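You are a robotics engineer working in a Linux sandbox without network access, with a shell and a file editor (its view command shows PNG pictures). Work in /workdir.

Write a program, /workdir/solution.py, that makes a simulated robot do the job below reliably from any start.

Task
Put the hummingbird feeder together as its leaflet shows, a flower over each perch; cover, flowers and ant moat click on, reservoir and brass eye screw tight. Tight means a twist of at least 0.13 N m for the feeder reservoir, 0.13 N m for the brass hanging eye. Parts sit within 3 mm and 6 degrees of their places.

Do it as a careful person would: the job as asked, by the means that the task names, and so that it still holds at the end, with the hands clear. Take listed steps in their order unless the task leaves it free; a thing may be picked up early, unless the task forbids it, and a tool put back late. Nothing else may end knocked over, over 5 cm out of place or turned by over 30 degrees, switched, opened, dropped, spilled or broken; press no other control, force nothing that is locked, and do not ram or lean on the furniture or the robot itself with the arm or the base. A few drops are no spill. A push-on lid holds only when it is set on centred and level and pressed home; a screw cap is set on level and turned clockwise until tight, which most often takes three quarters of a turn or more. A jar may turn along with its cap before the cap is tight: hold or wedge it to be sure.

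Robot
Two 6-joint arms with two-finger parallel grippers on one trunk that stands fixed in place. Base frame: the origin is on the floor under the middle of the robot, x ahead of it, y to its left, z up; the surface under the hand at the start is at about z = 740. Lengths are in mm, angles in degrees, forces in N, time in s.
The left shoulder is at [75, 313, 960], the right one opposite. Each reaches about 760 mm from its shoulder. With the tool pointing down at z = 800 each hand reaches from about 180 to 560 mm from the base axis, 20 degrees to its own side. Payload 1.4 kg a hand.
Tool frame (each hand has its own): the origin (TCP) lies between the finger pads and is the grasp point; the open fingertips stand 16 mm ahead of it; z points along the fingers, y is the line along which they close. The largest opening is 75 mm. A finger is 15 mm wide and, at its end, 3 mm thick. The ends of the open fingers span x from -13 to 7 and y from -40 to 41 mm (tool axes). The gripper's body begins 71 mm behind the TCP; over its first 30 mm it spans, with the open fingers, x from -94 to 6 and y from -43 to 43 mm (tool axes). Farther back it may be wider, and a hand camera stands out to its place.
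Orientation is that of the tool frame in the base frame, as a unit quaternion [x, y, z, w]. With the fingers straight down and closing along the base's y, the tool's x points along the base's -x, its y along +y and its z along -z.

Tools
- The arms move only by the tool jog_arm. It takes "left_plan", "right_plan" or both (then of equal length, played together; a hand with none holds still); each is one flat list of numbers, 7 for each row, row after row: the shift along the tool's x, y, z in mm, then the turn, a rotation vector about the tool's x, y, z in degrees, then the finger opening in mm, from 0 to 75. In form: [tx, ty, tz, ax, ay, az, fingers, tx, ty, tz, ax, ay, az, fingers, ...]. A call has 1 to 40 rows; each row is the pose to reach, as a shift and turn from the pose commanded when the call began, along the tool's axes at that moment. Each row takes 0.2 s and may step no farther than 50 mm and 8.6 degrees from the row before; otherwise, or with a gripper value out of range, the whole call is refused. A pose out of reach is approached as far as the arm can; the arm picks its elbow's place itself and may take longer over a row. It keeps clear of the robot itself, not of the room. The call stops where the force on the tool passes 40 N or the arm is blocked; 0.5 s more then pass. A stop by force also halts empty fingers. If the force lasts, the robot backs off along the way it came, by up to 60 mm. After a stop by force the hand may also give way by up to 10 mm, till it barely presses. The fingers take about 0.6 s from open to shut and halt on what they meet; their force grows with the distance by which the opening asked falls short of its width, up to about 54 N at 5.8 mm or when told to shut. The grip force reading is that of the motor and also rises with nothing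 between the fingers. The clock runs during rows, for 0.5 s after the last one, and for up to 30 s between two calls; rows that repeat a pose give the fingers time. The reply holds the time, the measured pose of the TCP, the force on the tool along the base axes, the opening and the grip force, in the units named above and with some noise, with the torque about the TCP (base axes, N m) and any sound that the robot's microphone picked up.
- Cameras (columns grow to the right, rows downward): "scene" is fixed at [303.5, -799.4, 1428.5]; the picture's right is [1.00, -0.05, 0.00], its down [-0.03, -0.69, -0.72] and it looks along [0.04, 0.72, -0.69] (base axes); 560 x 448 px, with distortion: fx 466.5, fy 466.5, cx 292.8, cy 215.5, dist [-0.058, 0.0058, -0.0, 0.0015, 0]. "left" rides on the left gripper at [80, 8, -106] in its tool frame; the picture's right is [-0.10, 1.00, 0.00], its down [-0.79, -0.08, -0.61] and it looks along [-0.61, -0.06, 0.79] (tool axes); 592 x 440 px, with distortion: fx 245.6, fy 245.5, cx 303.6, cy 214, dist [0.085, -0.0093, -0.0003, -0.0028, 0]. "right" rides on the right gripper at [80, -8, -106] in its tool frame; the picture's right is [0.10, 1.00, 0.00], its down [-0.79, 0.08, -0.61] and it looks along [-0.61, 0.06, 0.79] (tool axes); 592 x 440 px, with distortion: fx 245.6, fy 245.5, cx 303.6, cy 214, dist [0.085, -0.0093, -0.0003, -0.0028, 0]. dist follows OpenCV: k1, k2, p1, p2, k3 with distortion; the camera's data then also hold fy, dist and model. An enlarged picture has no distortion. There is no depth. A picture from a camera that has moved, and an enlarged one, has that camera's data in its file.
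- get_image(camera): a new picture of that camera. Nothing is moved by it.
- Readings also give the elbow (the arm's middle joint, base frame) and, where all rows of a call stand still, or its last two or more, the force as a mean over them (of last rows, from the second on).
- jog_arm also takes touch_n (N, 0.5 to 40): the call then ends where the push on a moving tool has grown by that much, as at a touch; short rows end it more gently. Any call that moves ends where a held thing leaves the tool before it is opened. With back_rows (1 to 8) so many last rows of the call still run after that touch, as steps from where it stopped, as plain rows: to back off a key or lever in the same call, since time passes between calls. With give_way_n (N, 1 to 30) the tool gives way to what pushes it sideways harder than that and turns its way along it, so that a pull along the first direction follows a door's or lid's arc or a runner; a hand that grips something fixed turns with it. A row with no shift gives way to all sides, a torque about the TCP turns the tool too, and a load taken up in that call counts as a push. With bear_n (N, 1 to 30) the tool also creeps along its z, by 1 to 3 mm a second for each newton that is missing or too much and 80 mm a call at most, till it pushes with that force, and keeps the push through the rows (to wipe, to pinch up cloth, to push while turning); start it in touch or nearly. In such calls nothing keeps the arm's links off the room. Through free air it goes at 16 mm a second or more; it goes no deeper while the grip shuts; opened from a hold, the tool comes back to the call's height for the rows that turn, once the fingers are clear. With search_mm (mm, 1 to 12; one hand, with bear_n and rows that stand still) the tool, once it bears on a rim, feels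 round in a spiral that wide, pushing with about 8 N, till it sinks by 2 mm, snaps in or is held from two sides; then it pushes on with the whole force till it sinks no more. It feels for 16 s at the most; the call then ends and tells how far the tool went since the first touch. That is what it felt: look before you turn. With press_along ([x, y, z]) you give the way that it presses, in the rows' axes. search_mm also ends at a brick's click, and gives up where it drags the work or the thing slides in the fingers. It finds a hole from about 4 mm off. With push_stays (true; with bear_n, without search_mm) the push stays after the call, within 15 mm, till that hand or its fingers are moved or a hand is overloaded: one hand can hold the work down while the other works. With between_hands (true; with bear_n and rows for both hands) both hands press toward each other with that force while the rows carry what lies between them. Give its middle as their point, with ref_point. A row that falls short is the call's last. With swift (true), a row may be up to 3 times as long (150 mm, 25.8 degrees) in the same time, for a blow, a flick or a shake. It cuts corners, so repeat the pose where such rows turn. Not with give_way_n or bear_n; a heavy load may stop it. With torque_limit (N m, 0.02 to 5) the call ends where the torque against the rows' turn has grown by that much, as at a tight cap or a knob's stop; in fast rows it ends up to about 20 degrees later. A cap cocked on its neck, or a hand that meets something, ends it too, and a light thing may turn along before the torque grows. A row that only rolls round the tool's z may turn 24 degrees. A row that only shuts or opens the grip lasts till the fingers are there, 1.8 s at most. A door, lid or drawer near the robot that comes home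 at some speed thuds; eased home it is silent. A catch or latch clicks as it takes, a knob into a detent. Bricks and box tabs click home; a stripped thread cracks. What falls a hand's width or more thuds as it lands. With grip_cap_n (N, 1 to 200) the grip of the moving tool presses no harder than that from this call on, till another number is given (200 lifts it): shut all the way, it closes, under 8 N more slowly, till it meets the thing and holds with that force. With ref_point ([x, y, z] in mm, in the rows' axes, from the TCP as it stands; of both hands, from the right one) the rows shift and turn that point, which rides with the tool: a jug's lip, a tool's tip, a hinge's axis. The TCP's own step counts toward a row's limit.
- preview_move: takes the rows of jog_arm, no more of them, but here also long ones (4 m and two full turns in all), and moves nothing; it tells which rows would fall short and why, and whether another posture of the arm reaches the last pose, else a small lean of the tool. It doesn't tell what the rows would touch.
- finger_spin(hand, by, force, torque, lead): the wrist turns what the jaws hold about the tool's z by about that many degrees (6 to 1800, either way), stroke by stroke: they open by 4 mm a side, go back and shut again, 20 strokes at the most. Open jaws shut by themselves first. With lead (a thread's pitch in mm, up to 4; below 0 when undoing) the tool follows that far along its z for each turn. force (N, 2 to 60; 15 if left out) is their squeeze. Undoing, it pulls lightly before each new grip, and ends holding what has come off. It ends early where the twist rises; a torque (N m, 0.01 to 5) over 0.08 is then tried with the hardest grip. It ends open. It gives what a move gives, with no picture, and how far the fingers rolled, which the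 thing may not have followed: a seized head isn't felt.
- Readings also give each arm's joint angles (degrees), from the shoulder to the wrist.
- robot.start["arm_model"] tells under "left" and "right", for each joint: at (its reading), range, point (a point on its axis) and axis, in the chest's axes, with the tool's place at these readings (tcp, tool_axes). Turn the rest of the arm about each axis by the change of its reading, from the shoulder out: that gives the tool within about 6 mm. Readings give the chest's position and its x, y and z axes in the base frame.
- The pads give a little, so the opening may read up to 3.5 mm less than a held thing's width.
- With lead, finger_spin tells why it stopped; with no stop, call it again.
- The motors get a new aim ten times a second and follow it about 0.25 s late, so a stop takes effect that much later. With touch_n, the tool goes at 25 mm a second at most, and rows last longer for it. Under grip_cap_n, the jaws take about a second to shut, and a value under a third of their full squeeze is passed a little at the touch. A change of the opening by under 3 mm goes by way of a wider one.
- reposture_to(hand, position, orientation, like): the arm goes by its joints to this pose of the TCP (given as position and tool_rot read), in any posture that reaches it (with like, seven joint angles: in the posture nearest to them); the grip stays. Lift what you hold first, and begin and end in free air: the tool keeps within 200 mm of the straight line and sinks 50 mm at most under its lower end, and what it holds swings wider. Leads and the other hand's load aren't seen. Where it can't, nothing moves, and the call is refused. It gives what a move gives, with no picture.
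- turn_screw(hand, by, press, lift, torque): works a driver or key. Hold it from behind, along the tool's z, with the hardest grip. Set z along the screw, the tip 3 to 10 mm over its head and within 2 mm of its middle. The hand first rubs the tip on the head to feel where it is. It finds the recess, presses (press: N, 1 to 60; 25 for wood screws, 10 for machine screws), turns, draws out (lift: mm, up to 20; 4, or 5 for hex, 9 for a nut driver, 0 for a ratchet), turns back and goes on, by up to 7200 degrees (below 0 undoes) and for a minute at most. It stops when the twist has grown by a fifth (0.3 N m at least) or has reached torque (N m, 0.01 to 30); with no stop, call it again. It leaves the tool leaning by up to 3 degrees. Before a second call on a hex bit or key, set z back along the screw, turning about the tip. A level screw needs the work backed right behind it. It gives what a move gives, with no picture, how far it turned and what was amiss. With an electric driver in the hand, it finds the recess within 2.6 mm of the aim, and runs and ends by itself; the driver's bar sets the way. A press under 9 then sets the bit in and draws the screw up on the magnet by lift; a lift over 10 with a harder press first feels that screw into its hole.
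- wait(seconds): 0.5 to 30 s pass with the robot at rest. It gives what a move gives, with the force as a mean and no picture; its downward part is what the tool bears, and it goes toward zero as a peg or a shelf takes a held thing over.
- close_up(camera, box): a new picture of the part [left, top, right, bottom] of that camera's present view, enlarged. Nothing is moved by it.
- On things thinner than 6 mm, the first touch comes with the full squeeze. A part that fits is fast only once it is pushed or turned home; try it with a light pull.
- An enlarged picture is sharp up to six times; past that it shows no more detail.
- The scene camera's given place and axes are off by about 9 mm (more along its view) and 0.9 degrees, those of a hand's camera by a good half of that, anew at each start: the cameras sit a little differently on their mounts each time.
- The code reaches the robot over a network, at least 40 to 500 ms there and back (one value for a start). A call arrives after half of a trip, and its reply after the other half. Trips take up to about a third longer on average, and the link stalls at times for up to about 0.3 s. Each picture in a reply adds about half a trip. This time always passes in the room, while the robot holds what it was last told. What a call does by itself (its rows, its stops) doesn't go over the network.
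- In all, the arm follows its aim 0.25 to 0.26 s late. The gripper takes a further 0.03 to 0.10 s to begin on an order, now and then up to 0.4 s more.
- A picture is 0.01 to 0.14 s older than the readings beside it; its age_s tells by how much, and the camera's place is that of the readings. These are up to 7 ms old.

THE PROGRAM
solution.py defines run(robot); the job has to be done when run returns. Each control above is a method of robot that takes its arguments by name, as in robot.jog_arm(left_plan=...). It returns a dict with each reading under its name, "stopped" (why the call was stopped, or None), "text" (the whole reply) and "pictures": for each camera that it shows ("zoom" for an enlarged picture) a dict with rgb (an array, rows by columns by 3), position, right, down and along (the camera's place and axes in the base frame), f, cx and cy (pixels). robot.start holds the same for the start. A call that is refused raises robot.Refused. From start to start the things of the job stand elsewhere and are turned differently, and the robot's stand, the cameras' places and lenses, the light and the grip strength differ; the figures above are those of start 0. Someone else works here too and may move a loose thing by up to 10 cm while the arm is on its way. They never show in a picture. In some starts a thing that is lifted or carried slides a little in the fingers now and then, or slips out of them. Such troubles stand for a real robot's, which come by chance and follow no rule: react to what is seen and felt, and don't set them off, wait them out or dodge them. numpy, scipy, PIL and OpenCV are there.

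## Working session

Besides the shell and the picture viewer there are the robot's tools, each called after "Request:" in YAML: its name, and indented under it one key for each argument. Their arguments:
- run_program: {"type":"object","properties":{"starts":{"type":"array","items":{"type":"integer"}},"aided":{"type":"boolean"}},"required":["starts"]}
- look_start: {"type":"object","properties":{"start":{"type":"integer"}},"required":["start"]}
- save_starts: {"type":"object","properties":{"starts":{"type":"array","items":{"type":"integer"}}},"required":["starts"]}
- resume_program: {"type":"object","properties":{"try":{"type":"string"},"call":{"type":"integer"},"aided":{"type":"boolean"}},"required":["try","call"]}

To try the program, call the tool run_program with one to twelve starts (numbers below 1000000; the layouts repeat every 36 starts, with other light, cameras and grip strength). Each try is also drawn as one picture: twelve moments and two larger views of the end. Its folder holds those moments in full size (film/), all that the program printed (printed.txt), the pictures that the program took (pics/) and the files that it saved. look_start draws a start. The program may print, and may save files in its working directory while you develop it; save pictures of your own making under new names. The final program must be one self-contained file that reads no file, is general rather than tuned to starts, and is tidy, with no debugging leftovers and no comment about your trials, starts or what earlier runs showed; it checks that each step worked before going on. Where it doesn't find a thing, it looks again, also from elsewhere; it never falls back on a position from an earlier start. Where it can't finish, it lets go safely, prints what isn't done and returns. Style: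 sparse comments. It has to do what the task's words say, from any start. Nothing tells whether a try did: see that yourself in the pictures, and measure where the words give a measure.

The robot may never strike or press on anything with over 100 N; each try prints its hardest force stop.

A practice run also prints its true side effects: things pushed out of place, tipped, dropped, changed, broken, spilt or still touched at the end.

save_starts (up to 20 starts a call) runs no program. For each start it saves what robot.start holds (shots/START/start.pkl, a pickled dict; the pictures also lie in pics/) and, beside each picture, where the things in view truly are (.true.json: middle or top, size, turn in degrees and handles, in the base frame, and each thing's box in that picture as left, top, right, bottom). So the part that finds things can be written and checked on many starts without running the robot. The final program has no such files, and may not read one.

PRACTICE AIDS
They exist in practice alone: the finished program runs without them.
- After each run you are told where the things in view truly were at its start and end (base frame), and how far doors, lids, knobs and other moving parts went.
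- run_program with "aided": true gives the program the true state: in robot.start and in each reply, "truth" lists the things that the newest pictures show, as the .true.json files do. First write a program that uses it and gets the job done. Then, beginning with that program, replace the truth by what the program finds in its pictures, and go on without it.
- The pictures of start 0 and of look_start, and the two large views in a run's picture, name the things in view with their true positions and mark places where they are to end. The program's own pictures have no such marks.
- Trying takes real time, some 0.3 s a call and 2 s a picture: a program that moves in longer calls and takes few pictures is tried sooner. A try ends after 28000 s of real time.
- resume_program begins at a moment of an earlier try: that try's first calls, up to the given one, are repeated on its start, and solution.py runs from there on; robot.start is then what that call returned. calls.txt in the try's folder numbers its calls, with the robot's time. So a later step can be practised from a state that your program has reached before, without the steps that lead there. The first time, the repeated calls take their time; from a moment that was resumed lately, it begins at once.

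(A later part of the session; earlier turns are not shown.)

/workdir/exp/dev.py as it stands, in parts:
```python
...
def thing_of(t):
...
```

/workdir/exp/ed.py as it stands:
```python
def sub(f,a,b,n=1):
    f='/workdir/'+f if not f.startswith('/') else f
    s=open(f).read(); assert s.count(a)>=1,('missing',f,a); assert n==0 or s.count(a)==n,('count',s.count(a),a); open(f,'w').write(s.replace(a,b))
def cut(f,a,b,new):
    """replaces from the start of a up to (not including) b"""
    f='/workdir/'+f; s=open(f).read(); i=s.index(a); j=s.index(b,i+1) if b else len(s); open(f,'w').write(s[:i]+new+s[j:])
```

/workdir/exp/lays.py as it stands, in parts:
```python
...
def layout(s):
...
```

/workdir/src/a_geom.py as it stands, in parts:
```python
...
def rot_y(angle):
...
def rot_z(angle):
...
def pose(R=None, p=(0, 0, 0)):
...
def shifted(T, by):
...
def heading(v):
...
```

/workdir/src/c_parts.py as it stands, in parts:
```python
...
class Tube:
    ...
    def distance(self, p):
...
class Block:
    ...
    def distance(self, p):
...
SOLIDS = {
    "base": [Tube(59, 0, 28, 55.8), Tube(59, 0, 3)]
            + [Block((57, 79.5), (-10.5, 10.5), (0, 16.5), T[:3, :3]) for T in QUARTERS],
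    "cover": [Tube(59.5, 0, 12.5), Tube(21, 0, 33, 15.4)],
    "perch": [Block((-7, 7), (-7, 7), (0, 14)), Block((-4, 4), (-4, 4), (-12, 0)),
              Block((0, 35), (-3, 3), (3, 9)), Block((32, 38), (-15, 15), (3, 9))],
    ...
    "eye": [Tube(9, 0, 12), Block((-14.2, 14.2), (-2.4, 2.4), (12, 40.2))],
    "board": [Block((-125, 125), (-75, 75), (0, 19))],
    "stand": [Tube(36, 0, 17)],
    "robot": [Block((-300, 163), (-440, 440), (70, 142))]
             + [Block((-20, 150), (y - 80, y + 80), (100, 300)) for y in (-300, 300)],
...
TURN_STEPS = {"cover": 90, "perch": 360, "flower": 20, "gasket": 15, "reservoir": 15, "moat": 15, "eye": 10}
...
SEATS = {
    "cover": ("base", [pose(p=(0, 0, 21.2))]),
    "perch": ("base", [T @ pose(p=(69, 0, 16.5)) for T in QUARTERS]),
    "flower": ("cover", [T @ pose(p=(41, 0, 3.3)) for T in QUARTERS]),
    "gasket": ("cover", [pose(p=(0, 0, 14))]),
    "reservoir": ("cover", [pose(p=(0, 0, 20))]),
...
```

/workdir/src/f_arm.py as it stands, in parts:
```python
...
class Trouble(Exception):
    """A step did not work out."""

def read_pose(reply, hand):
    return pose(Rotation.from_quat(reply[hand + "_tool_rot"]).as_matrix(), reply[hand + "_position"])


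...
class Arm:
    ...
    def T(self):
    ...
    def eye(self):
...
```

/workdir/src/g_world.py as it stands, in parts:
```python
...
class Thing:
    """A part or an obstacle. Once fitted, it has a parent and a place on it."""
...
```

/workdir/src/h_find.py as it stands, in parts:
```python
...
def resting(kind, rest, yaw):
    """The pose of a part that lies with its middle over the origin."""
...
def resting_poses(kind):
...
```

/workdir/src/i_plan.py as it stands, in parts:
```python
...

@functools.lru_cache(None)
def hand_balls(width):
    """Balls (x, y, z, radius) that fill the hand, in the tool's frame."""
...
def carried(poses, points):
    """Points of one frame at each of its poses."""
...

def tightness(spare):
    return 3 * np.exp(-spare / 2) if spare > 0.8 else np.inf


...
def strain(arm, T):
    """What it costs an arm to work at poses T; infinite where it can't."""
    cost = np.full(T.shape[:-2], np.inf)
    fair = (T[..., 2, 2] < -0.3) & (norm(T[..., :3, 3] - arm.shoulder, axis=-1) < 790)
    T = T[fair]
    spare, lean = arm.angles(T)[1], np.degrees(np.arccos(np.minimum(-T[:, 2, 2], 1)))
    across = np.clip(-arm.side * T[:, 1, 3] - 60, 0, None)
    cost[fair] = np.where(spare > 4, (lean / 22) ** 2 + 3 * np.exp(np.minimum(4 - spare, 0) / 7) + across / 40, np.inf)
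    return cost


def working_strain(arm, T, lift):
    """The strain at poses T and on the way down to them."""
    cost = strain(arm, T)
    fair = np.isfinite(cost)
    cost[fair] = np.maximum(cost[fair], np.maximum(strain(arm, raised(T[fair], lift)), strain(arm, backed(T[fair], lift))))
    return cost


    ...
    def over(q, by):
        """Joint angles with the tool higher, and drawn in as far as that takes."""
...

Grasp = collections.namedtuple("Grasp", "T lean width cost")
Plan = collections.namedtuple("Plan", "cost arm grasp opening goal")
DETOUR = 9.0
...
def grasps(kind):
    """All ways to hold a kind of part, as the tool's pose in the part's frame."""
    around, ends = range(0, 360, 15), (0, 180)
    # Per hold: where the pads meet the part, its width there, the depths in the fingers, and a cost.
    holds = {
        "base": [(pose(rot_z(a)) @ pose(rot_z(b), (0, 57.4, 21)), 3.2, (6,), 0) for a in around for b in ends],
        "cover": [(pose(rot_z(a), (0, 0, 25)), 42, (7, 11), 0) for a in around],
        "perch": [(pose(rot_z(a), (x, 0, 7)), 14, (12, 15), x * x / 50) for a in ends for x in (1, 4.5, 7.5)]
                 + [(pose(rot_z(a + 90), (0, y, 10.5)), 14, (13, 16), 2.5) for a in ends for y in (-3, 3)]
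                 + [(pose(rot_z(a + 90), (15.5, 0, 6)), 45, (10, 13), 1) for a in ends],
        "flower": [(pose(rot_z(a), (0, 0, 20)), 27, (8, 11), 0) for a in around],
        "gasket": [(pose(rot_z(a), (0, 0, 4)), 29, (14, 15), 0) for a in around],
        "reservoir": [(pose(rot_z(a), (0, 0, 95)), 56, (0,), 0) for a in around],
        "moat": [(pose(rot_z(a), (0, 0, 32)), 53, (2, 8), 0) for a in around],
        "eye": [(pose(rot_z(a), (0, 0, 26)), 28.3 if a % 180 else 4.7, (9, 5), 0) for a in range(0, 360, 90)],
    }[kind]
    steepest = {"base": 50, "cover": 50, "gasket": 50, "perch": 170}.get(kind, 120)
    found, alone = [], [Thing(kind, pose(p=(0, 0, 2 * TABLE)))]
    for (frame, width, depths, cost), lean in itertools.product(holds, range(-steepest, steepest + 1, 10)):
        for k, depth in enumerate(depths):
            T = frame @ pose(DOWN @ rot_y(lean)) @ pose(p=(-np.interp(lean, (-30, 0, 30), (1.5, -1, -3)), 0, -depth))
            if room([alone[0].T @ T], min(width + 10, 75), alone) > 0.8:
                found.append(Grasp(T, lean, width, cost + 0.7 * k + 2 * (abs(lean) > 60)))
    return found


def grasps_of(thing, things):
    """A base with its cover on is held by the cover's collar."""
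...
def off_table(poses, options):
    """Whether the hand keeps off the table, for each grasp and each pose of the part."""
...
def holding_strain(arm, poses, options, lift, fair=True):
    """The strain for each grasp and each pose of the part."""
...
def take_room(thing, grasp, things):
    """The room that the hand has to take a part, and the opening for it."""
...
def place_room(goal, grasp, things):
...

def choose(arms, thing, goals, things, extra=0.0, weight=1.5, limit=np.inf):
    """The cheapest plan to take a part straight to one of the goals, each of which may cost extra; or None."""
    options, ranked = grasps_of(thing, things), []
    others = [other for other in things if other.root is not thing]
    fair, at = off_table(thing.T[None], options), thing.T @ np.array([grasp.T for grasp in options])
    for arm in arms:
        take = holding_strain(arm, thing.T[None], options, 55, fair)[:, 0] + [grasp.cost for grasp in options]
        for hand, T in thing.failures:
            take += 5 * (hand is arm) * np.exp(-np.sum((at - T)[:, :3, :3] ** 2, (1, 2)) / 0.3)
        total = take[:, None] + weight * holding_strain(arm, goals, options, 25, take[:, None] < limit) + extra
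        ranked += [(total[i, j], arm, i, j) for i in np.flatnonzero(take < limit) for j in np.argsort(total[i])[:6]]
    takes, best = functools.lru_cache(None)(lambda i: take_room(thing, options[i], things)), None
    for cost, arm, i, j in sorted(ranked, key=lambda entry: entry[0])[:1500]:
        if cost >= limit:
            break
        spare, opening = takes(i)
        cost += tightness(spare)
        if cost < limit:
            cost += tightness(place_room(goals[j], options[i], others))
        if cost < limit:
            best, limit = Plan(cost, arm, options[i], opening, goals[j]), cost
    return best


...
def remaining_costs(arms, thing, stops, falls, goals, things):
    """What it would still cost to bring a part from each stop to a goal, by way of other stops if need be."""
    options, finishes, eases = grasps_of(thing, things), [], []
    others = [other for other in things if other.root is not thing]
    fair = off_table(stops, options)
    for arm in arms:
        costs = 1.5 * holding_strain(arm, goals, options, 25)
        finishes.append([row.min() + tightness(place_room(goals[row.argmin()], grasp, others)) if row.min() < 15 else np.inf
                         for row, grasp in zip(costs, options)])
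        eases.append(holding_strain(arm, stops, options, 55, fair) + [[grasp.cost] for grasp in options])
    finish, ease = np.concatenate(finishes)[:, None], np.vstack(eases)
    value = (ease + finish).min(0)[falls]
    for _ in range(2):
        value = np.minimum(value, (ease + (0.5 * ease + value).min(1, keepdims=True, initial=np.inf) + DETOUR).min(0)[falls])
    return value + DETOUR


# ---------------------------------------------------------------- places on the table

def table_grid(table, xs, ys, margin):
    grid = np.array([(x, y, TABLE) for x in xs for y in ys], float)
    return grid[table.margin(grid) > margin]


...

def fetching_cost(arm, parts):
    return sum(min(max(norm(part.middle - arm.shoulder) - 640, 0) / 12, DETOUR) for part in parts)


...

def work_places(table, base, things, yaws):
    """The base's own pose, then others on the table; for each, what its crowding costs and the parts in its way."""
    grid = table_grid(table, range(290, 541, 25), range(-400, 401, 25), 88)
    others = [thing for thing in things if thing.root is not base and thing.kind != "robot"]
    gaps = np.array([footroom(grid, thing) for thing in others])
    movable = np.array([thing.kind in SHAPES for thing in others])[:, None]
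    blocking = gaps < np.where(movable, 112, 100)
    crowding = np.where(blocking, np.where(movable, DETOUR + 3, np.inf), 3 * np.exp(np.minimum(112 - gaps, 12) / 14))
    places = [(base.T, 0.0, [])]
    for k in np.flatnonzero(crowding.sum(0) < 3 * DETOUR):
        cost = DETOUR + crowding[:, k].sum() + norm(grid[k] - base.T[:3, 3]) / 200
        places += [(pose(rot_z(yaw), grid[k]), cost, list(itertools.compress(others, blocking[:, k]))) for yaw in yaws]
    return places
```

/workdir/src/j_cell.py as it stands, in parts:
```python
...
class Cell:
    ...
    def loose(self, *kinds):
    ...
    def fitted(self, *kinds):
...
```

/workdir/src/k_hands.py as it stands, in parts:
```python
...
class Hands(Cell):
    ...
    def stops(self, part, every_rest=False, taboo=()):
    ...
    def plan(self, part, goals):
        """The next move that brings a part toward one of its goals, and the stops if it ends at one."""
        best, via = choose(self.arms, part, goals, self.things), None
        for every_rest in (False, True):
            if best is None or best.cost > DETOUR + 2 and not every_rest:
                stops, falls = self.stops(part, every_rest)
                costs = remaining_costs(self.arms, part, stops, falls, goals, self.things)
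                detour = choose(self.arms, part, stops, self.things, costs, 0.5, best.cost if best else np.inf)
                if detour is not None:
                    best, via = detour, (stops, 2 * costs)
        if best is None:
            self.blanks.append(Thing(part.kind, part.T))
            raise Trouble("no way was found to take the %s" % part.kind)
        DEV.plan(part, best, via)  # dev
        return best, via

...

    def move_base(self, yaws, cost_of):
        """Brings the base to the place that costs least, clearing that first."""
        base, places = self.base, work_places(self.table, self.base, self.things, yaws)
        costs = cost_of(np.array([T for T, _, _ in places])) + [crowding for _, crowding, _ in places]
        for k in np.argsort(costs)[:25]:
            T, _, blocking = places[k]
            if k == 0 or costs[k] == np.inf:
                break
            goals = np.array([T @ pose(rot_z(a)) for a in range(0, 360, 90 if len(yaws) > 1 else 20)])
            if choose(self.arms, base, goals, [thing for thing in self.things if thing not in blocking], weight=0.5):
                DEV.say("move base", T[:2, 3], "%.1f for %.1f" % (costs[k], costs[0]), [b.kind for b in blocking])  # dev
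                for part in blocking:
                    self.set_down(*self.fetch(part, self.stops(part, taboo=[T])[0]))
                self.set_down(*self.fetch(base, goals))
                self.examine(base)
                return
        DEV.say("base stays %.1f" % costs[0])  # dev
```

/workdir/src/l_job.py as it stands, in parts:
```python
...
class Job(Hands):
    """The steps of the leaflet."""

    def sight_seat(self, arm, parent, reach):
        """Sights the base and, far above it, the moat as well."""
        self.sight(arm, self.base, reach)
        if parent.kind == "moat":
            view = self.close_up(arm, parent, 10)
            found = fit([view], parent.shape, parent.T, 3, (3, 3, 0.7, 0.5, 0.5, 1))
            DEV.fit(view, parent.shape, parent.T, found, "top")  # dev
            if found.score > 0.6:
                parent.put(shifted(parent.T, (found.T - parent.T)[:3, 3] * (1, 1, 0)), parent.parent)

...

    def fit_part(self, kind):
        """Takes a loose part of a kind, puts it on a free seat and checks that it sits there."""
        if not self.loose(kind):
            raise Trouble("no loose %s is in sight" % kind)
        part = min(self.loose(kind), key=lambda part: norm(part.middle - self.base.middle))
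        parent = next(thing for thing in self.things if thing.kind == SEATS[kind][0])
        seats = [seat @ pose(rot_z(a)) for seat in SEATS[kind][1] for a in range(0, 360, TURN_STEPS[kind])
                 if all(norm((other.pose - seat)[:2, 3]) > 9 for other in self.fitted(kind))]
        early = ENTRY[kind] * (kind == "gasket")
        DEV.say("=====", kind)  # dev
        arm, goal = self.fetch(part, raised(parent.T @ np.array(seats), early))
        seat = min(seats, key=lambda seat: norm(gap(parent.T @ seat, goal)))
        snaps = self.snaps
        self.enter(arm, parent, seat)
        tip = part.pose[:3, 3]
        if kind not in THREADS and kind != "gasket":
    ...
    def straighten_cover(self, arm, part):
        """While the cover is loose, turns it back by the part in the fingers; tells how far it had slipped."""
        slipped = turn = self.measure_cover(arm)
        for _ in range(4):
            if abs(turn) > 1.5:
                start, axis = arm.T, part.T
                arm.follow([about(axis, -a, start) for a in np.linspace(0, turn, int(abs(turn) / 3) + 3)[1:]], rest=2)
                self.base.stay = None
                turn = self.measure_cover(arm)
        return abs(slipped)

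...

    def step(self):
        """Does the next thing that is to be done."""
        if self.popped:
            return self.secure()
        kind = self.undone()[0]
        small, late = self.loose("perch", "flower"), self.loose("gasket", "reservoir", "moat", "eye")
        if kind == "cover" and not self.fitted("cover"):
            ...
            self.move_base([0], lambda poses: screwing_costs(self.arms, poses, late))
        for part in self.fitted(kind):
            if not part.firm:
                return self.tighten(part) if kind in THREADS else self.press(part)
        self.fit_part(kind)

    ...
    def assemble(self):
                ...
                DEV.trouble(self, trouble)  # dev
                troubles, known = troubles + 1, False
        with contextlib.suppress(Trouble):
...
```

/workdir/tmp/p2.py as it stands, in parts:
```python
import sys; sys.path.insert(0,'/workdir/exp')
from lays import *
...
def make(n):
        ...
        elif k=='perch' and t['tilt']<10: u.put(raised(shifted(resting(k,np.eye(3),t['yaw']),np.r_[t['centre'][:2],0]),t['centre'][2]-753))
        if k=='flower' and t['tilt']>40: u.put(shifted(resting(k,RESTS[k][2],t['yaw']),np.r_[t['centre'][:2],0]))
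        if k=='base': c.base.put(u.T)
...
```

View /workdir/tmp/m.png

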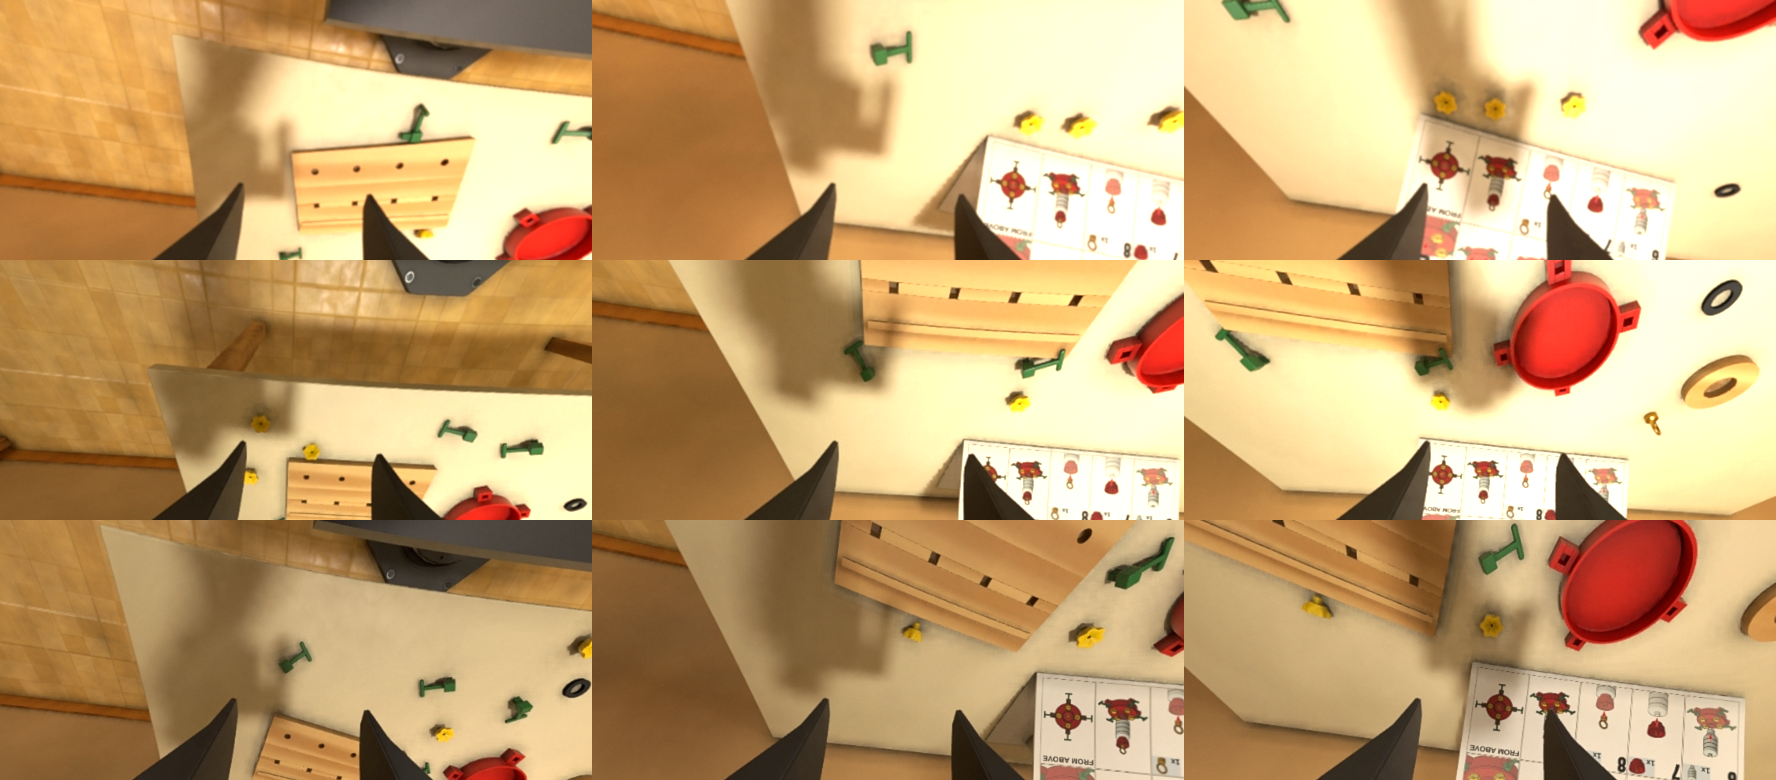

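```bash
cd /workdir; python3 - <<'E'
import sys; sys.path.insert(0,'/workdir/exp')
from ed import *
sub('src/c_parts.py','"board": [Block((-125, 125), (-75, 75), (0, 19))]','"board": [Block((-125, 125), (-75, 75), (0, 14)), Block((-123, 123), (-61, 61), (0, 19))]')
sub('src/c_parts.py','Block((-300, 163), (-440, 440), (70, 142))','Block((-300, 156), (-432, 432), (76, 138))')
sub('src/i_plan.py','''def tightness(spare):
    return 3 * np.exp(-spare / 2) if spare > 0.8 else np.inf
''','''def tightness(spare, least=0.8):
    return 3 * np.exp(-spare / 2) + 8 * max(0.8 - spare, 0) if spare > least else np.inf
''')
cut('src/i_plan.py','''    across = np.clip(''','def working_strain','''    across, corners = np.clip(-arm.side * T[:, 1, 3] - 60, 0, None), carried(T, CORNERS[:, :3])
    free = (SOLIDS["robot"][0].distance(corners - UP * TABLE) > CORNERS[:, 3]).all(1)
    cost[fair] = np.where(free & (spare > 4), (lean / 22) ** 2 + 2 * (lean / 48) ** 4 + across / 40
                          + 3 * np.exp(np.minimum(4 - spare, 0) / 7), np.inf)
    return cost


''')
sub('src/i_plan.py','''@functools.lru_cache(None)
def hand_balls''','''# The balls (x, y, z, radius) of the hand that come nearest to the robot's trunk.
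CORNERS = np.array([(89, 0, -119, 29)] + [(x, y, -78, 21) for x in (-5, -89) for y in (-36, 36)])


@functools.lru_cache(None)
def hand_balls''')
sub('src/i_plan.py','"T lean width cost")','"T lean width cost")\nROUGH = 2.5')
sub('src/i_plan.py','''(13, 16), 2.5) for a in ends for y in (-3, 3)]
''','''(13, 16), ROUGH) for a in ends for y in (-3, 3)]
                 + [(pose(rot_y(-23) @ rot_z(a), (-0.5, 0, 9)), 17.3, (13,), 2 * ROUGH) for a in range(0, 360, 30) if a % 90]
''')
sub('src/i_plan.py','(10, 13), 1) for a in ends]','(10, 13), ROUGH) for a in ends]')
sub('src/i_plan.py','cost + 0.7 * k + 2 * (abs(lean) > 60)))','cost + 0.7 * k))')
sub('src/i_plan.py','''def choose(arms, thing, goals, things, extra=0.0, weight=1.5, limit=np.inf):
    """The cheapest plan to take a part straight to one of the goals, each of which may cost extra; or None."""
    options, ranked = grasps_of(thing, things), []
''','''def choose(arms, thing, goals, things, extra=None, limit=np.inf):
    """The cheapest plan to take a part straight to a goal, or None. Goals that cost extra are places on the table."""
    options, ranked = grasps_of(thing, things), []
    weight, extra, options = (0.5, extra, options) if extra is not None else (1.5, 0, [g for g in options if g.cost < ROUGH])
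''')
sub('src/i_plan.py','''        cost += tightness(spare)
''','''        cost += tightness(spare, -3.5)
''')
cut('src/i_plan.py','''        finishes.append(''','''

# ---------------------------------------------------------------- places''','''        finishes.append([row.min() + tightness(place_room(goals[row.argmin()], grasp, others))
                         if row.min() < 20 and grasp.cost < ROUGH else np.inf for row, grasp in zip(costs, options)])
        eases.append(holding_strain(arm, stops, options, 55, fair) + [[grasp.cost] for grasp in options])
    ease = np.vstack(eases)
    direct, value = ease + np.concatenate(finishes)[:, None], np.full(len(stops), np.inf)
    for k in np.unique(falls):
        there = Thing(thing.kind, stops[k])
        for i in np.argsort(direct[:, k])[:4]:
            if direct[i, k] + 0.3 < value[k]:
                spare = take_room(there, options[i % len(options)], others + [there])[0]
                value[k] = min(value[k], direct[i, k] + tightness(spare))
    value = value[falls]
    for _ in range(2):
        value = np.minimum(value, (ease + (0.5 * ease + value).min(1, keepdims=True, initial=np.inf) + DETOUR).min(0)[falls])
    return value + DETOUR
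''')
cut('src/i_plan.py','def fetching_cost','def work_places','''def remoteness(arm, points):
    """What it costs an arm that things lie at these points, up to what it costs to have them handed over."""
    return np.clip((norm(np.reshape(points, (-1, 3)) - arm.shoulder, axis=1) - 640) / 12, 0, DETOUR)


def screwing_costs(arms, poses, parts):
    """What it costs to fit these parts and turn the threaded ones with the feeder at these poses."""
    costs = []
    for arm in arms:
        r = norm((poses[:, :3, 3] - arm.shoulder)[:, :2], axis=1)
        fetching = remoteness(arm, [part.middle for part in parts]).sum()
        costs.append(np.where((r > 250) & (r < 412) & (poses[:, 0, 3] > 285), ((r - 340) / 45) ** 2 + fetching, np.inf))
    return np.min(costs, 0)


def trimming_costs(arms, poses, parts, seats):
    """What it costs to fit these parts, the perches on these seats, with the base at these poses."""
    base, options = Thing("base", pose(p=(0, 0, TABLE))), {}
    feeder = [base, Thing("cover", base.T @ SEATS["cover"][1][0])]
    for grasp in itertools.compress(grasps("perch"), off_table(resting_poses("perch")[:1], grasps("perch"))):
        if grasp.cost < ROUGH and place_room(base.T @ SEATS["perch"][1][0], grasp, feeder) > 1.5:
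            options[grasp.lean, grasp.T[1, 1] > 0] = grasp
    goals = (poses[:, None] @ np.reshape(seats, (-1, 4, 4))).reshape(-1, 4, 4)
    perches = [part.middle for part in parts if part.kind == "perch"]
    total = np.min([1.5 * holding_strain(arm, goals, list(options.values()), 25).min(0).clip(0, 40)
                    + remoteness(arm, perches).sum() / max(len(perches), 1) for arm in arms], 0).reshape(len(poses), -1).sum(1)
    for part in parts:
        if part.kind != "perch":
            total += np.min([2 * remoteness(arm, poses[:, :3, 3] - 60 * UP) + remoteness(arm, part.middle) for arm in arms], 0)
    return total


''')
sub('src/k_hands.py','costs, 0.5, best.cost','costs, best.cost')
sub('src/k_hands.py','if thing not in blocking], weight=0.5)','if thing not in blocking], 0.0)')
sub('src/k_hands.py','''            raise Trouble("no way was found to take the %s" % part.kind)''','''            raise Stuck("no way was found to take the %s" % part.kind)''')
sub('src/f_arm.py','''def read_pose(''','''class Stuck(Trouble):
    """There is no plan for a step."""


def read_pose(''')
sub('src/k_hands.py','''    def move_base(self, yaws, cost_of):
        """Brings the base to the place that costs least, clearing that first."""''','''    def move_base(self, yaws, cost_of, unease=0.0):
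        """Brings the base to the place that costs least, clearing that first. Staying costs unease more."""''')
sub('src/k_hands.py','''        for k in np.argsort(costs)[:25]:''','''        costs[0] += unease
        for k in np.argsort(costs)[:25]:''')
sub('src/k_hands.py','range(0, 360, 90 if len(yaws) > 1 else 20)','range(0, 360, 360 // len(yaws) // (15 if len(yaws) > 1 else 18) * 15 // 15 if False else period)')
sub('src/k_hands.py','range(0, 360, 360 // len(yaws) // (15 if len(yaws) > 1 else 18) * 15 // 15 if False else period)','range(0, 360, period)')
sub('src/k_hands.py','def move_base(self, yaws, cost_of, unease=0.0):','def move_base(self, period, cost_of, unease=0.0):')
sub('src/k_hands.py','''clearing that first. Staying costs unease more."""''','''clearing that first.

        Its turn there matters up to a period. To stay costs unease more.
        """''')
sub('src/k_hands.py','self.things, yaws)','self.things, range(0, period, max(15, period // 12)))')
cut('src/l_job.py','''        small, late =''','''        for part in self.fitted(kind):
            if not part.firm:''','''        self.arrange(kind)
''')
sub('src/l_job.py','''    def step(self):''','''    def arrange(self, kind):
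        """Moves the feeder if the next parts are better fitted with it elsewhere."""
        early, late = self.loose("cover", "perch", "flower"), self.loose("gasket", "reservoir", "moat", "eye")
        seats, unease, self.stuck = self.free_seats("perch"), 15 * self.stuck, False
        if kind not in ("cover", "perch", "flower"):
            self.move_base(15, lambda poses: screwing_costs(self.arms, poses, late))
        elif unease or not self.fitted("cover"):
            self.move_base(90 if len(seats) in (0, 4) else 360, lambda poses: trimming_costs(self.arms, poses, early, seats)
                           + np.minimum(screwing_costs(self.arms, poses, late), DETOUR + 4), unease)

    def step(self):''')
sub('src/l_job.py','''        seats = [seat @ pose(rot_z(a)) for seat in SEATS[kind][1] for a in range(0, 360, TURN_STEPS[kind])
                 if all(norm((other.pose - seat)[:2, 3]) > 9 for other in self.fitted(kind))]''','''        seats = [seat @ pose(rot_z(a)) for seat in self.free_seats(kind) for a in range(0, 360, TURN_STEPS[kind])]''')
sub('src/l_job.py','''    def fit_part(self, kind):''','''    def free_seats(self, kind):
        return [seat for seat in SEATS[kind][1] if all(norm((part.pose - seat)[:2, 3]) > 9 for part in self.fitted(kind))]

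    def fit_part(self, kind):''')
sub('src/l_job.py','''    """The steps of the leaflet."""
''','''    """The steps of the leaflet."""

    stuck = False
''')
sub('src/l_job.py','troubles, known = troubles + 1, False','troubles, known, self.stuck = troubles + 1, False, isinstance(trouble, Stuck)')
sub('tmp/p2.py',"u.put(shifted(resting(k,RESTS[k][2],t['yaw']),np.r_[t['centre'][:2],0]))","b=[thing_of(x) for x in layout(n) if x['name']=='drying board'][0]; m=np.array(t['centre'],float); g=[b.distance(m+d)-b.distance(m-d) for d in np.eye(3)]; u.put(shifted(resting(k,RESTS[k][2],heading(g)),np.r_[t['centre'][:2],0]))")
sub('tmp/p2.py','for _ in range(4):','for _ in range(6):')
E
(python3 tmp/p2.py 0 1 2 3 4 5 6 7 8 9 > tmp/o1.txt 2>&1 &  python3 tmp/p2.py 10 11 12 13 14 15 16 17 18 19 > tmp/o2.txt 2>&1; wait); cat tmp/o1.txt tmp/o2.txt; grep -h -E 'cost (1[5-9]|[2-9][0-9])\.' tmp/plan_*.txt | cut -d']' -f2- | head -40
```

```text
0 moves 17 worst lean 50 cpu 26 [365. 125.]
1 moves 16 worst lean 50 cpu 20 [415. 125.]
2 moves 14 worst lean 40 cpu 9 [315.   0.]
3 moves 15 worst lean 50 cpu 23 [315.  75.]
4 moves 15 worst lean 40 cpu 10 [415. 225.]
5 moves 16 worst lean 40 cpu 26 [390. 150.]
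6 moves 15 worst lean 20 cpu 15 [315.  50.]
7 moves 15 worst lean 30 cpu 12 [315. 150.]
8 moves 19 worst lean 30 cpu 24 [390. 100.]
9 moves 16 worst lean 30 cpu 19 [315.  50.]
10 moves 16 worst lean 20 cpu 26 [315.  50.]
missing flower
11 moves 16 worst lean 10 cpu 17 [315.  75.]
12 moves 16 worst lean 20 cpu 16 [365.  25.]
13 moves 16 worst lean 50 cpu 23 [415. 325.]
14 moves 15 worst lean 50 cpu 19 [340.  50.]
15 moves 17 worst lean 30 cpu 17 [390. 175.]
16 moves 14 worst lean 40 cpu 16 [362.  79.]
17 moves 21 worst lean 40 cpu 36 [440. 150.]
18 moves 15 worst lean 30 cpu 17 [392.  95.]
19 moves 15 worst lean 40 cpu 17 [365.  50.]
 plan perch [ 553. -342.  759.] tilt 90 cost 34.5 right lean -100 w 45 open 67 tool 16 > 16 VIA [ 329. -113.]
 plan perch [ 320. -125.  759.] tilt 90 cost 21.8 right lean -60 w 45 open 59 tool 32 > 42 VIA [ 333. -237.]
 plan eye [726. 315. 761.] tilt 0 cost 20.5 left lean -50 w 28.3 open 50.3 tool 50 > 50 
 plan perch [ 669. -287.  747.] tilt 23 cost 21.9 right lean -40 w 17.3 open 39.3 tool 40 > 16 VIA [ 365. -409.]
 plan reservoir [690. 157. 802.] tilt 0 cost 19.0 left lean -50 w 56 open 75 tool 50 > 50 
 plan perch [ 492. -519.  759.] tilt 90 cost 21.0 right lean -60 w 45 open 59 tool 32 > 42 VIA [ 321. -313.]
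 plan perch [490.   2. 747.] tilt 23 cost 16.6 left lean 0 w 17.3 open 39.3 tool 0 > 0 VIA [335. 265.]
 plan perch [583. -30. 747.] tilt 23 cost 20.4 right lean -30 w 17.3 open 39.3 tool 30 > 10 VIA [ 378. -432.]
 plan perch [ 664. -352.  747.] tilt 23 cost 20.3 right lean -20 w 14 open 23 tool 30 > 2 VIA [ 365. -201.]
 plan perch [ 661. -211.  747.] tilt 23 cost 18.5 right lean -60 w 14 open 36 tool 37 > 37 VIA [358. -78.]
 plan perch [ 703. -343.  747.] tilt 23 cost 23.0 right lean -70 w 14 open 36 tool 47 > 47 VIA [358. -78.]
 plan eye [632.  17. 761.] tilt 0 cost 19.3 left lean -50 w 4.7 open 26.7 tool 50 > 50 
 plan flower [649.  -2. 750.] tilt 0 cost 21.4 right lean -50 w 27 open 49 tool 50 > 50 
 plan perch [ 626. -218.  747.] tilt 23 cost 18.6 right lean -20 w 14 open 28 tool 30 > 2 VIA [ 357. -483.]
 plan reservoir [673.   5. 802.] tilt 0 cost 28.1 left lean -60 w 56 open 75 tool 60 > 60 VIA [365. 385.]
 plan perch [ 692. -192.  747.] tilt 23 cost 21.0 right lean -60 w 14 open 36 tool 37 > 41 VIA [566. -34.]
 plan perch [ 435. -289.  747.] tilt 23 cost 16.7 right lean -20 w 14 open 36 tool 3 > 18 VIA [566. -34.]
 plan perch [ 711. -305.  747.] tilt 23 cost 35.5 right lean -40 w 17.3 open 39.3 tool 40 > 40 VIA [567. -33.]
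 plan flower [ 189. -256.  750.] tilt 0 cost 23.4 right lean 40 w 27 open 36 tool 40 > 40 VIA [ 350. -380.]
 plan perch [ 247. -290.  759.] tilt 90 cost 19.8 right lean -60 w 45 open 59 tool 32 > 42 VIA [ 485. -139.]
 plan perch [ 598. -465.  747.] tilt 23 cost 19.0 right lean -10 w 14 open 36 tool 33 > 10 VIA [ 372. -157.]
 plan flower [ 580. -385.  749.] tilt 58 cost 17.7 right lean -80 w 27 open 49 tool 22 > 22 VIA [316.  62.]
 plan perch [623.   2. 747.] tilt 23 cost 19.7 right lean -30 w 14 open 36 tool 37 > 12 VIA [ 350. -336.]
 plan perch [ 641. -174.  747.] tilt 23 cost 19.5 right lean -60 w 14 open 36 tool 37 > 37 VIA [350.  85.]
 plan perch [ 295. -450.  759.] tilt 90 cost 23.5 right lean 50 w 17.3 open 39.3 tool 39 > 35 VIA [ 314. -128.]
```

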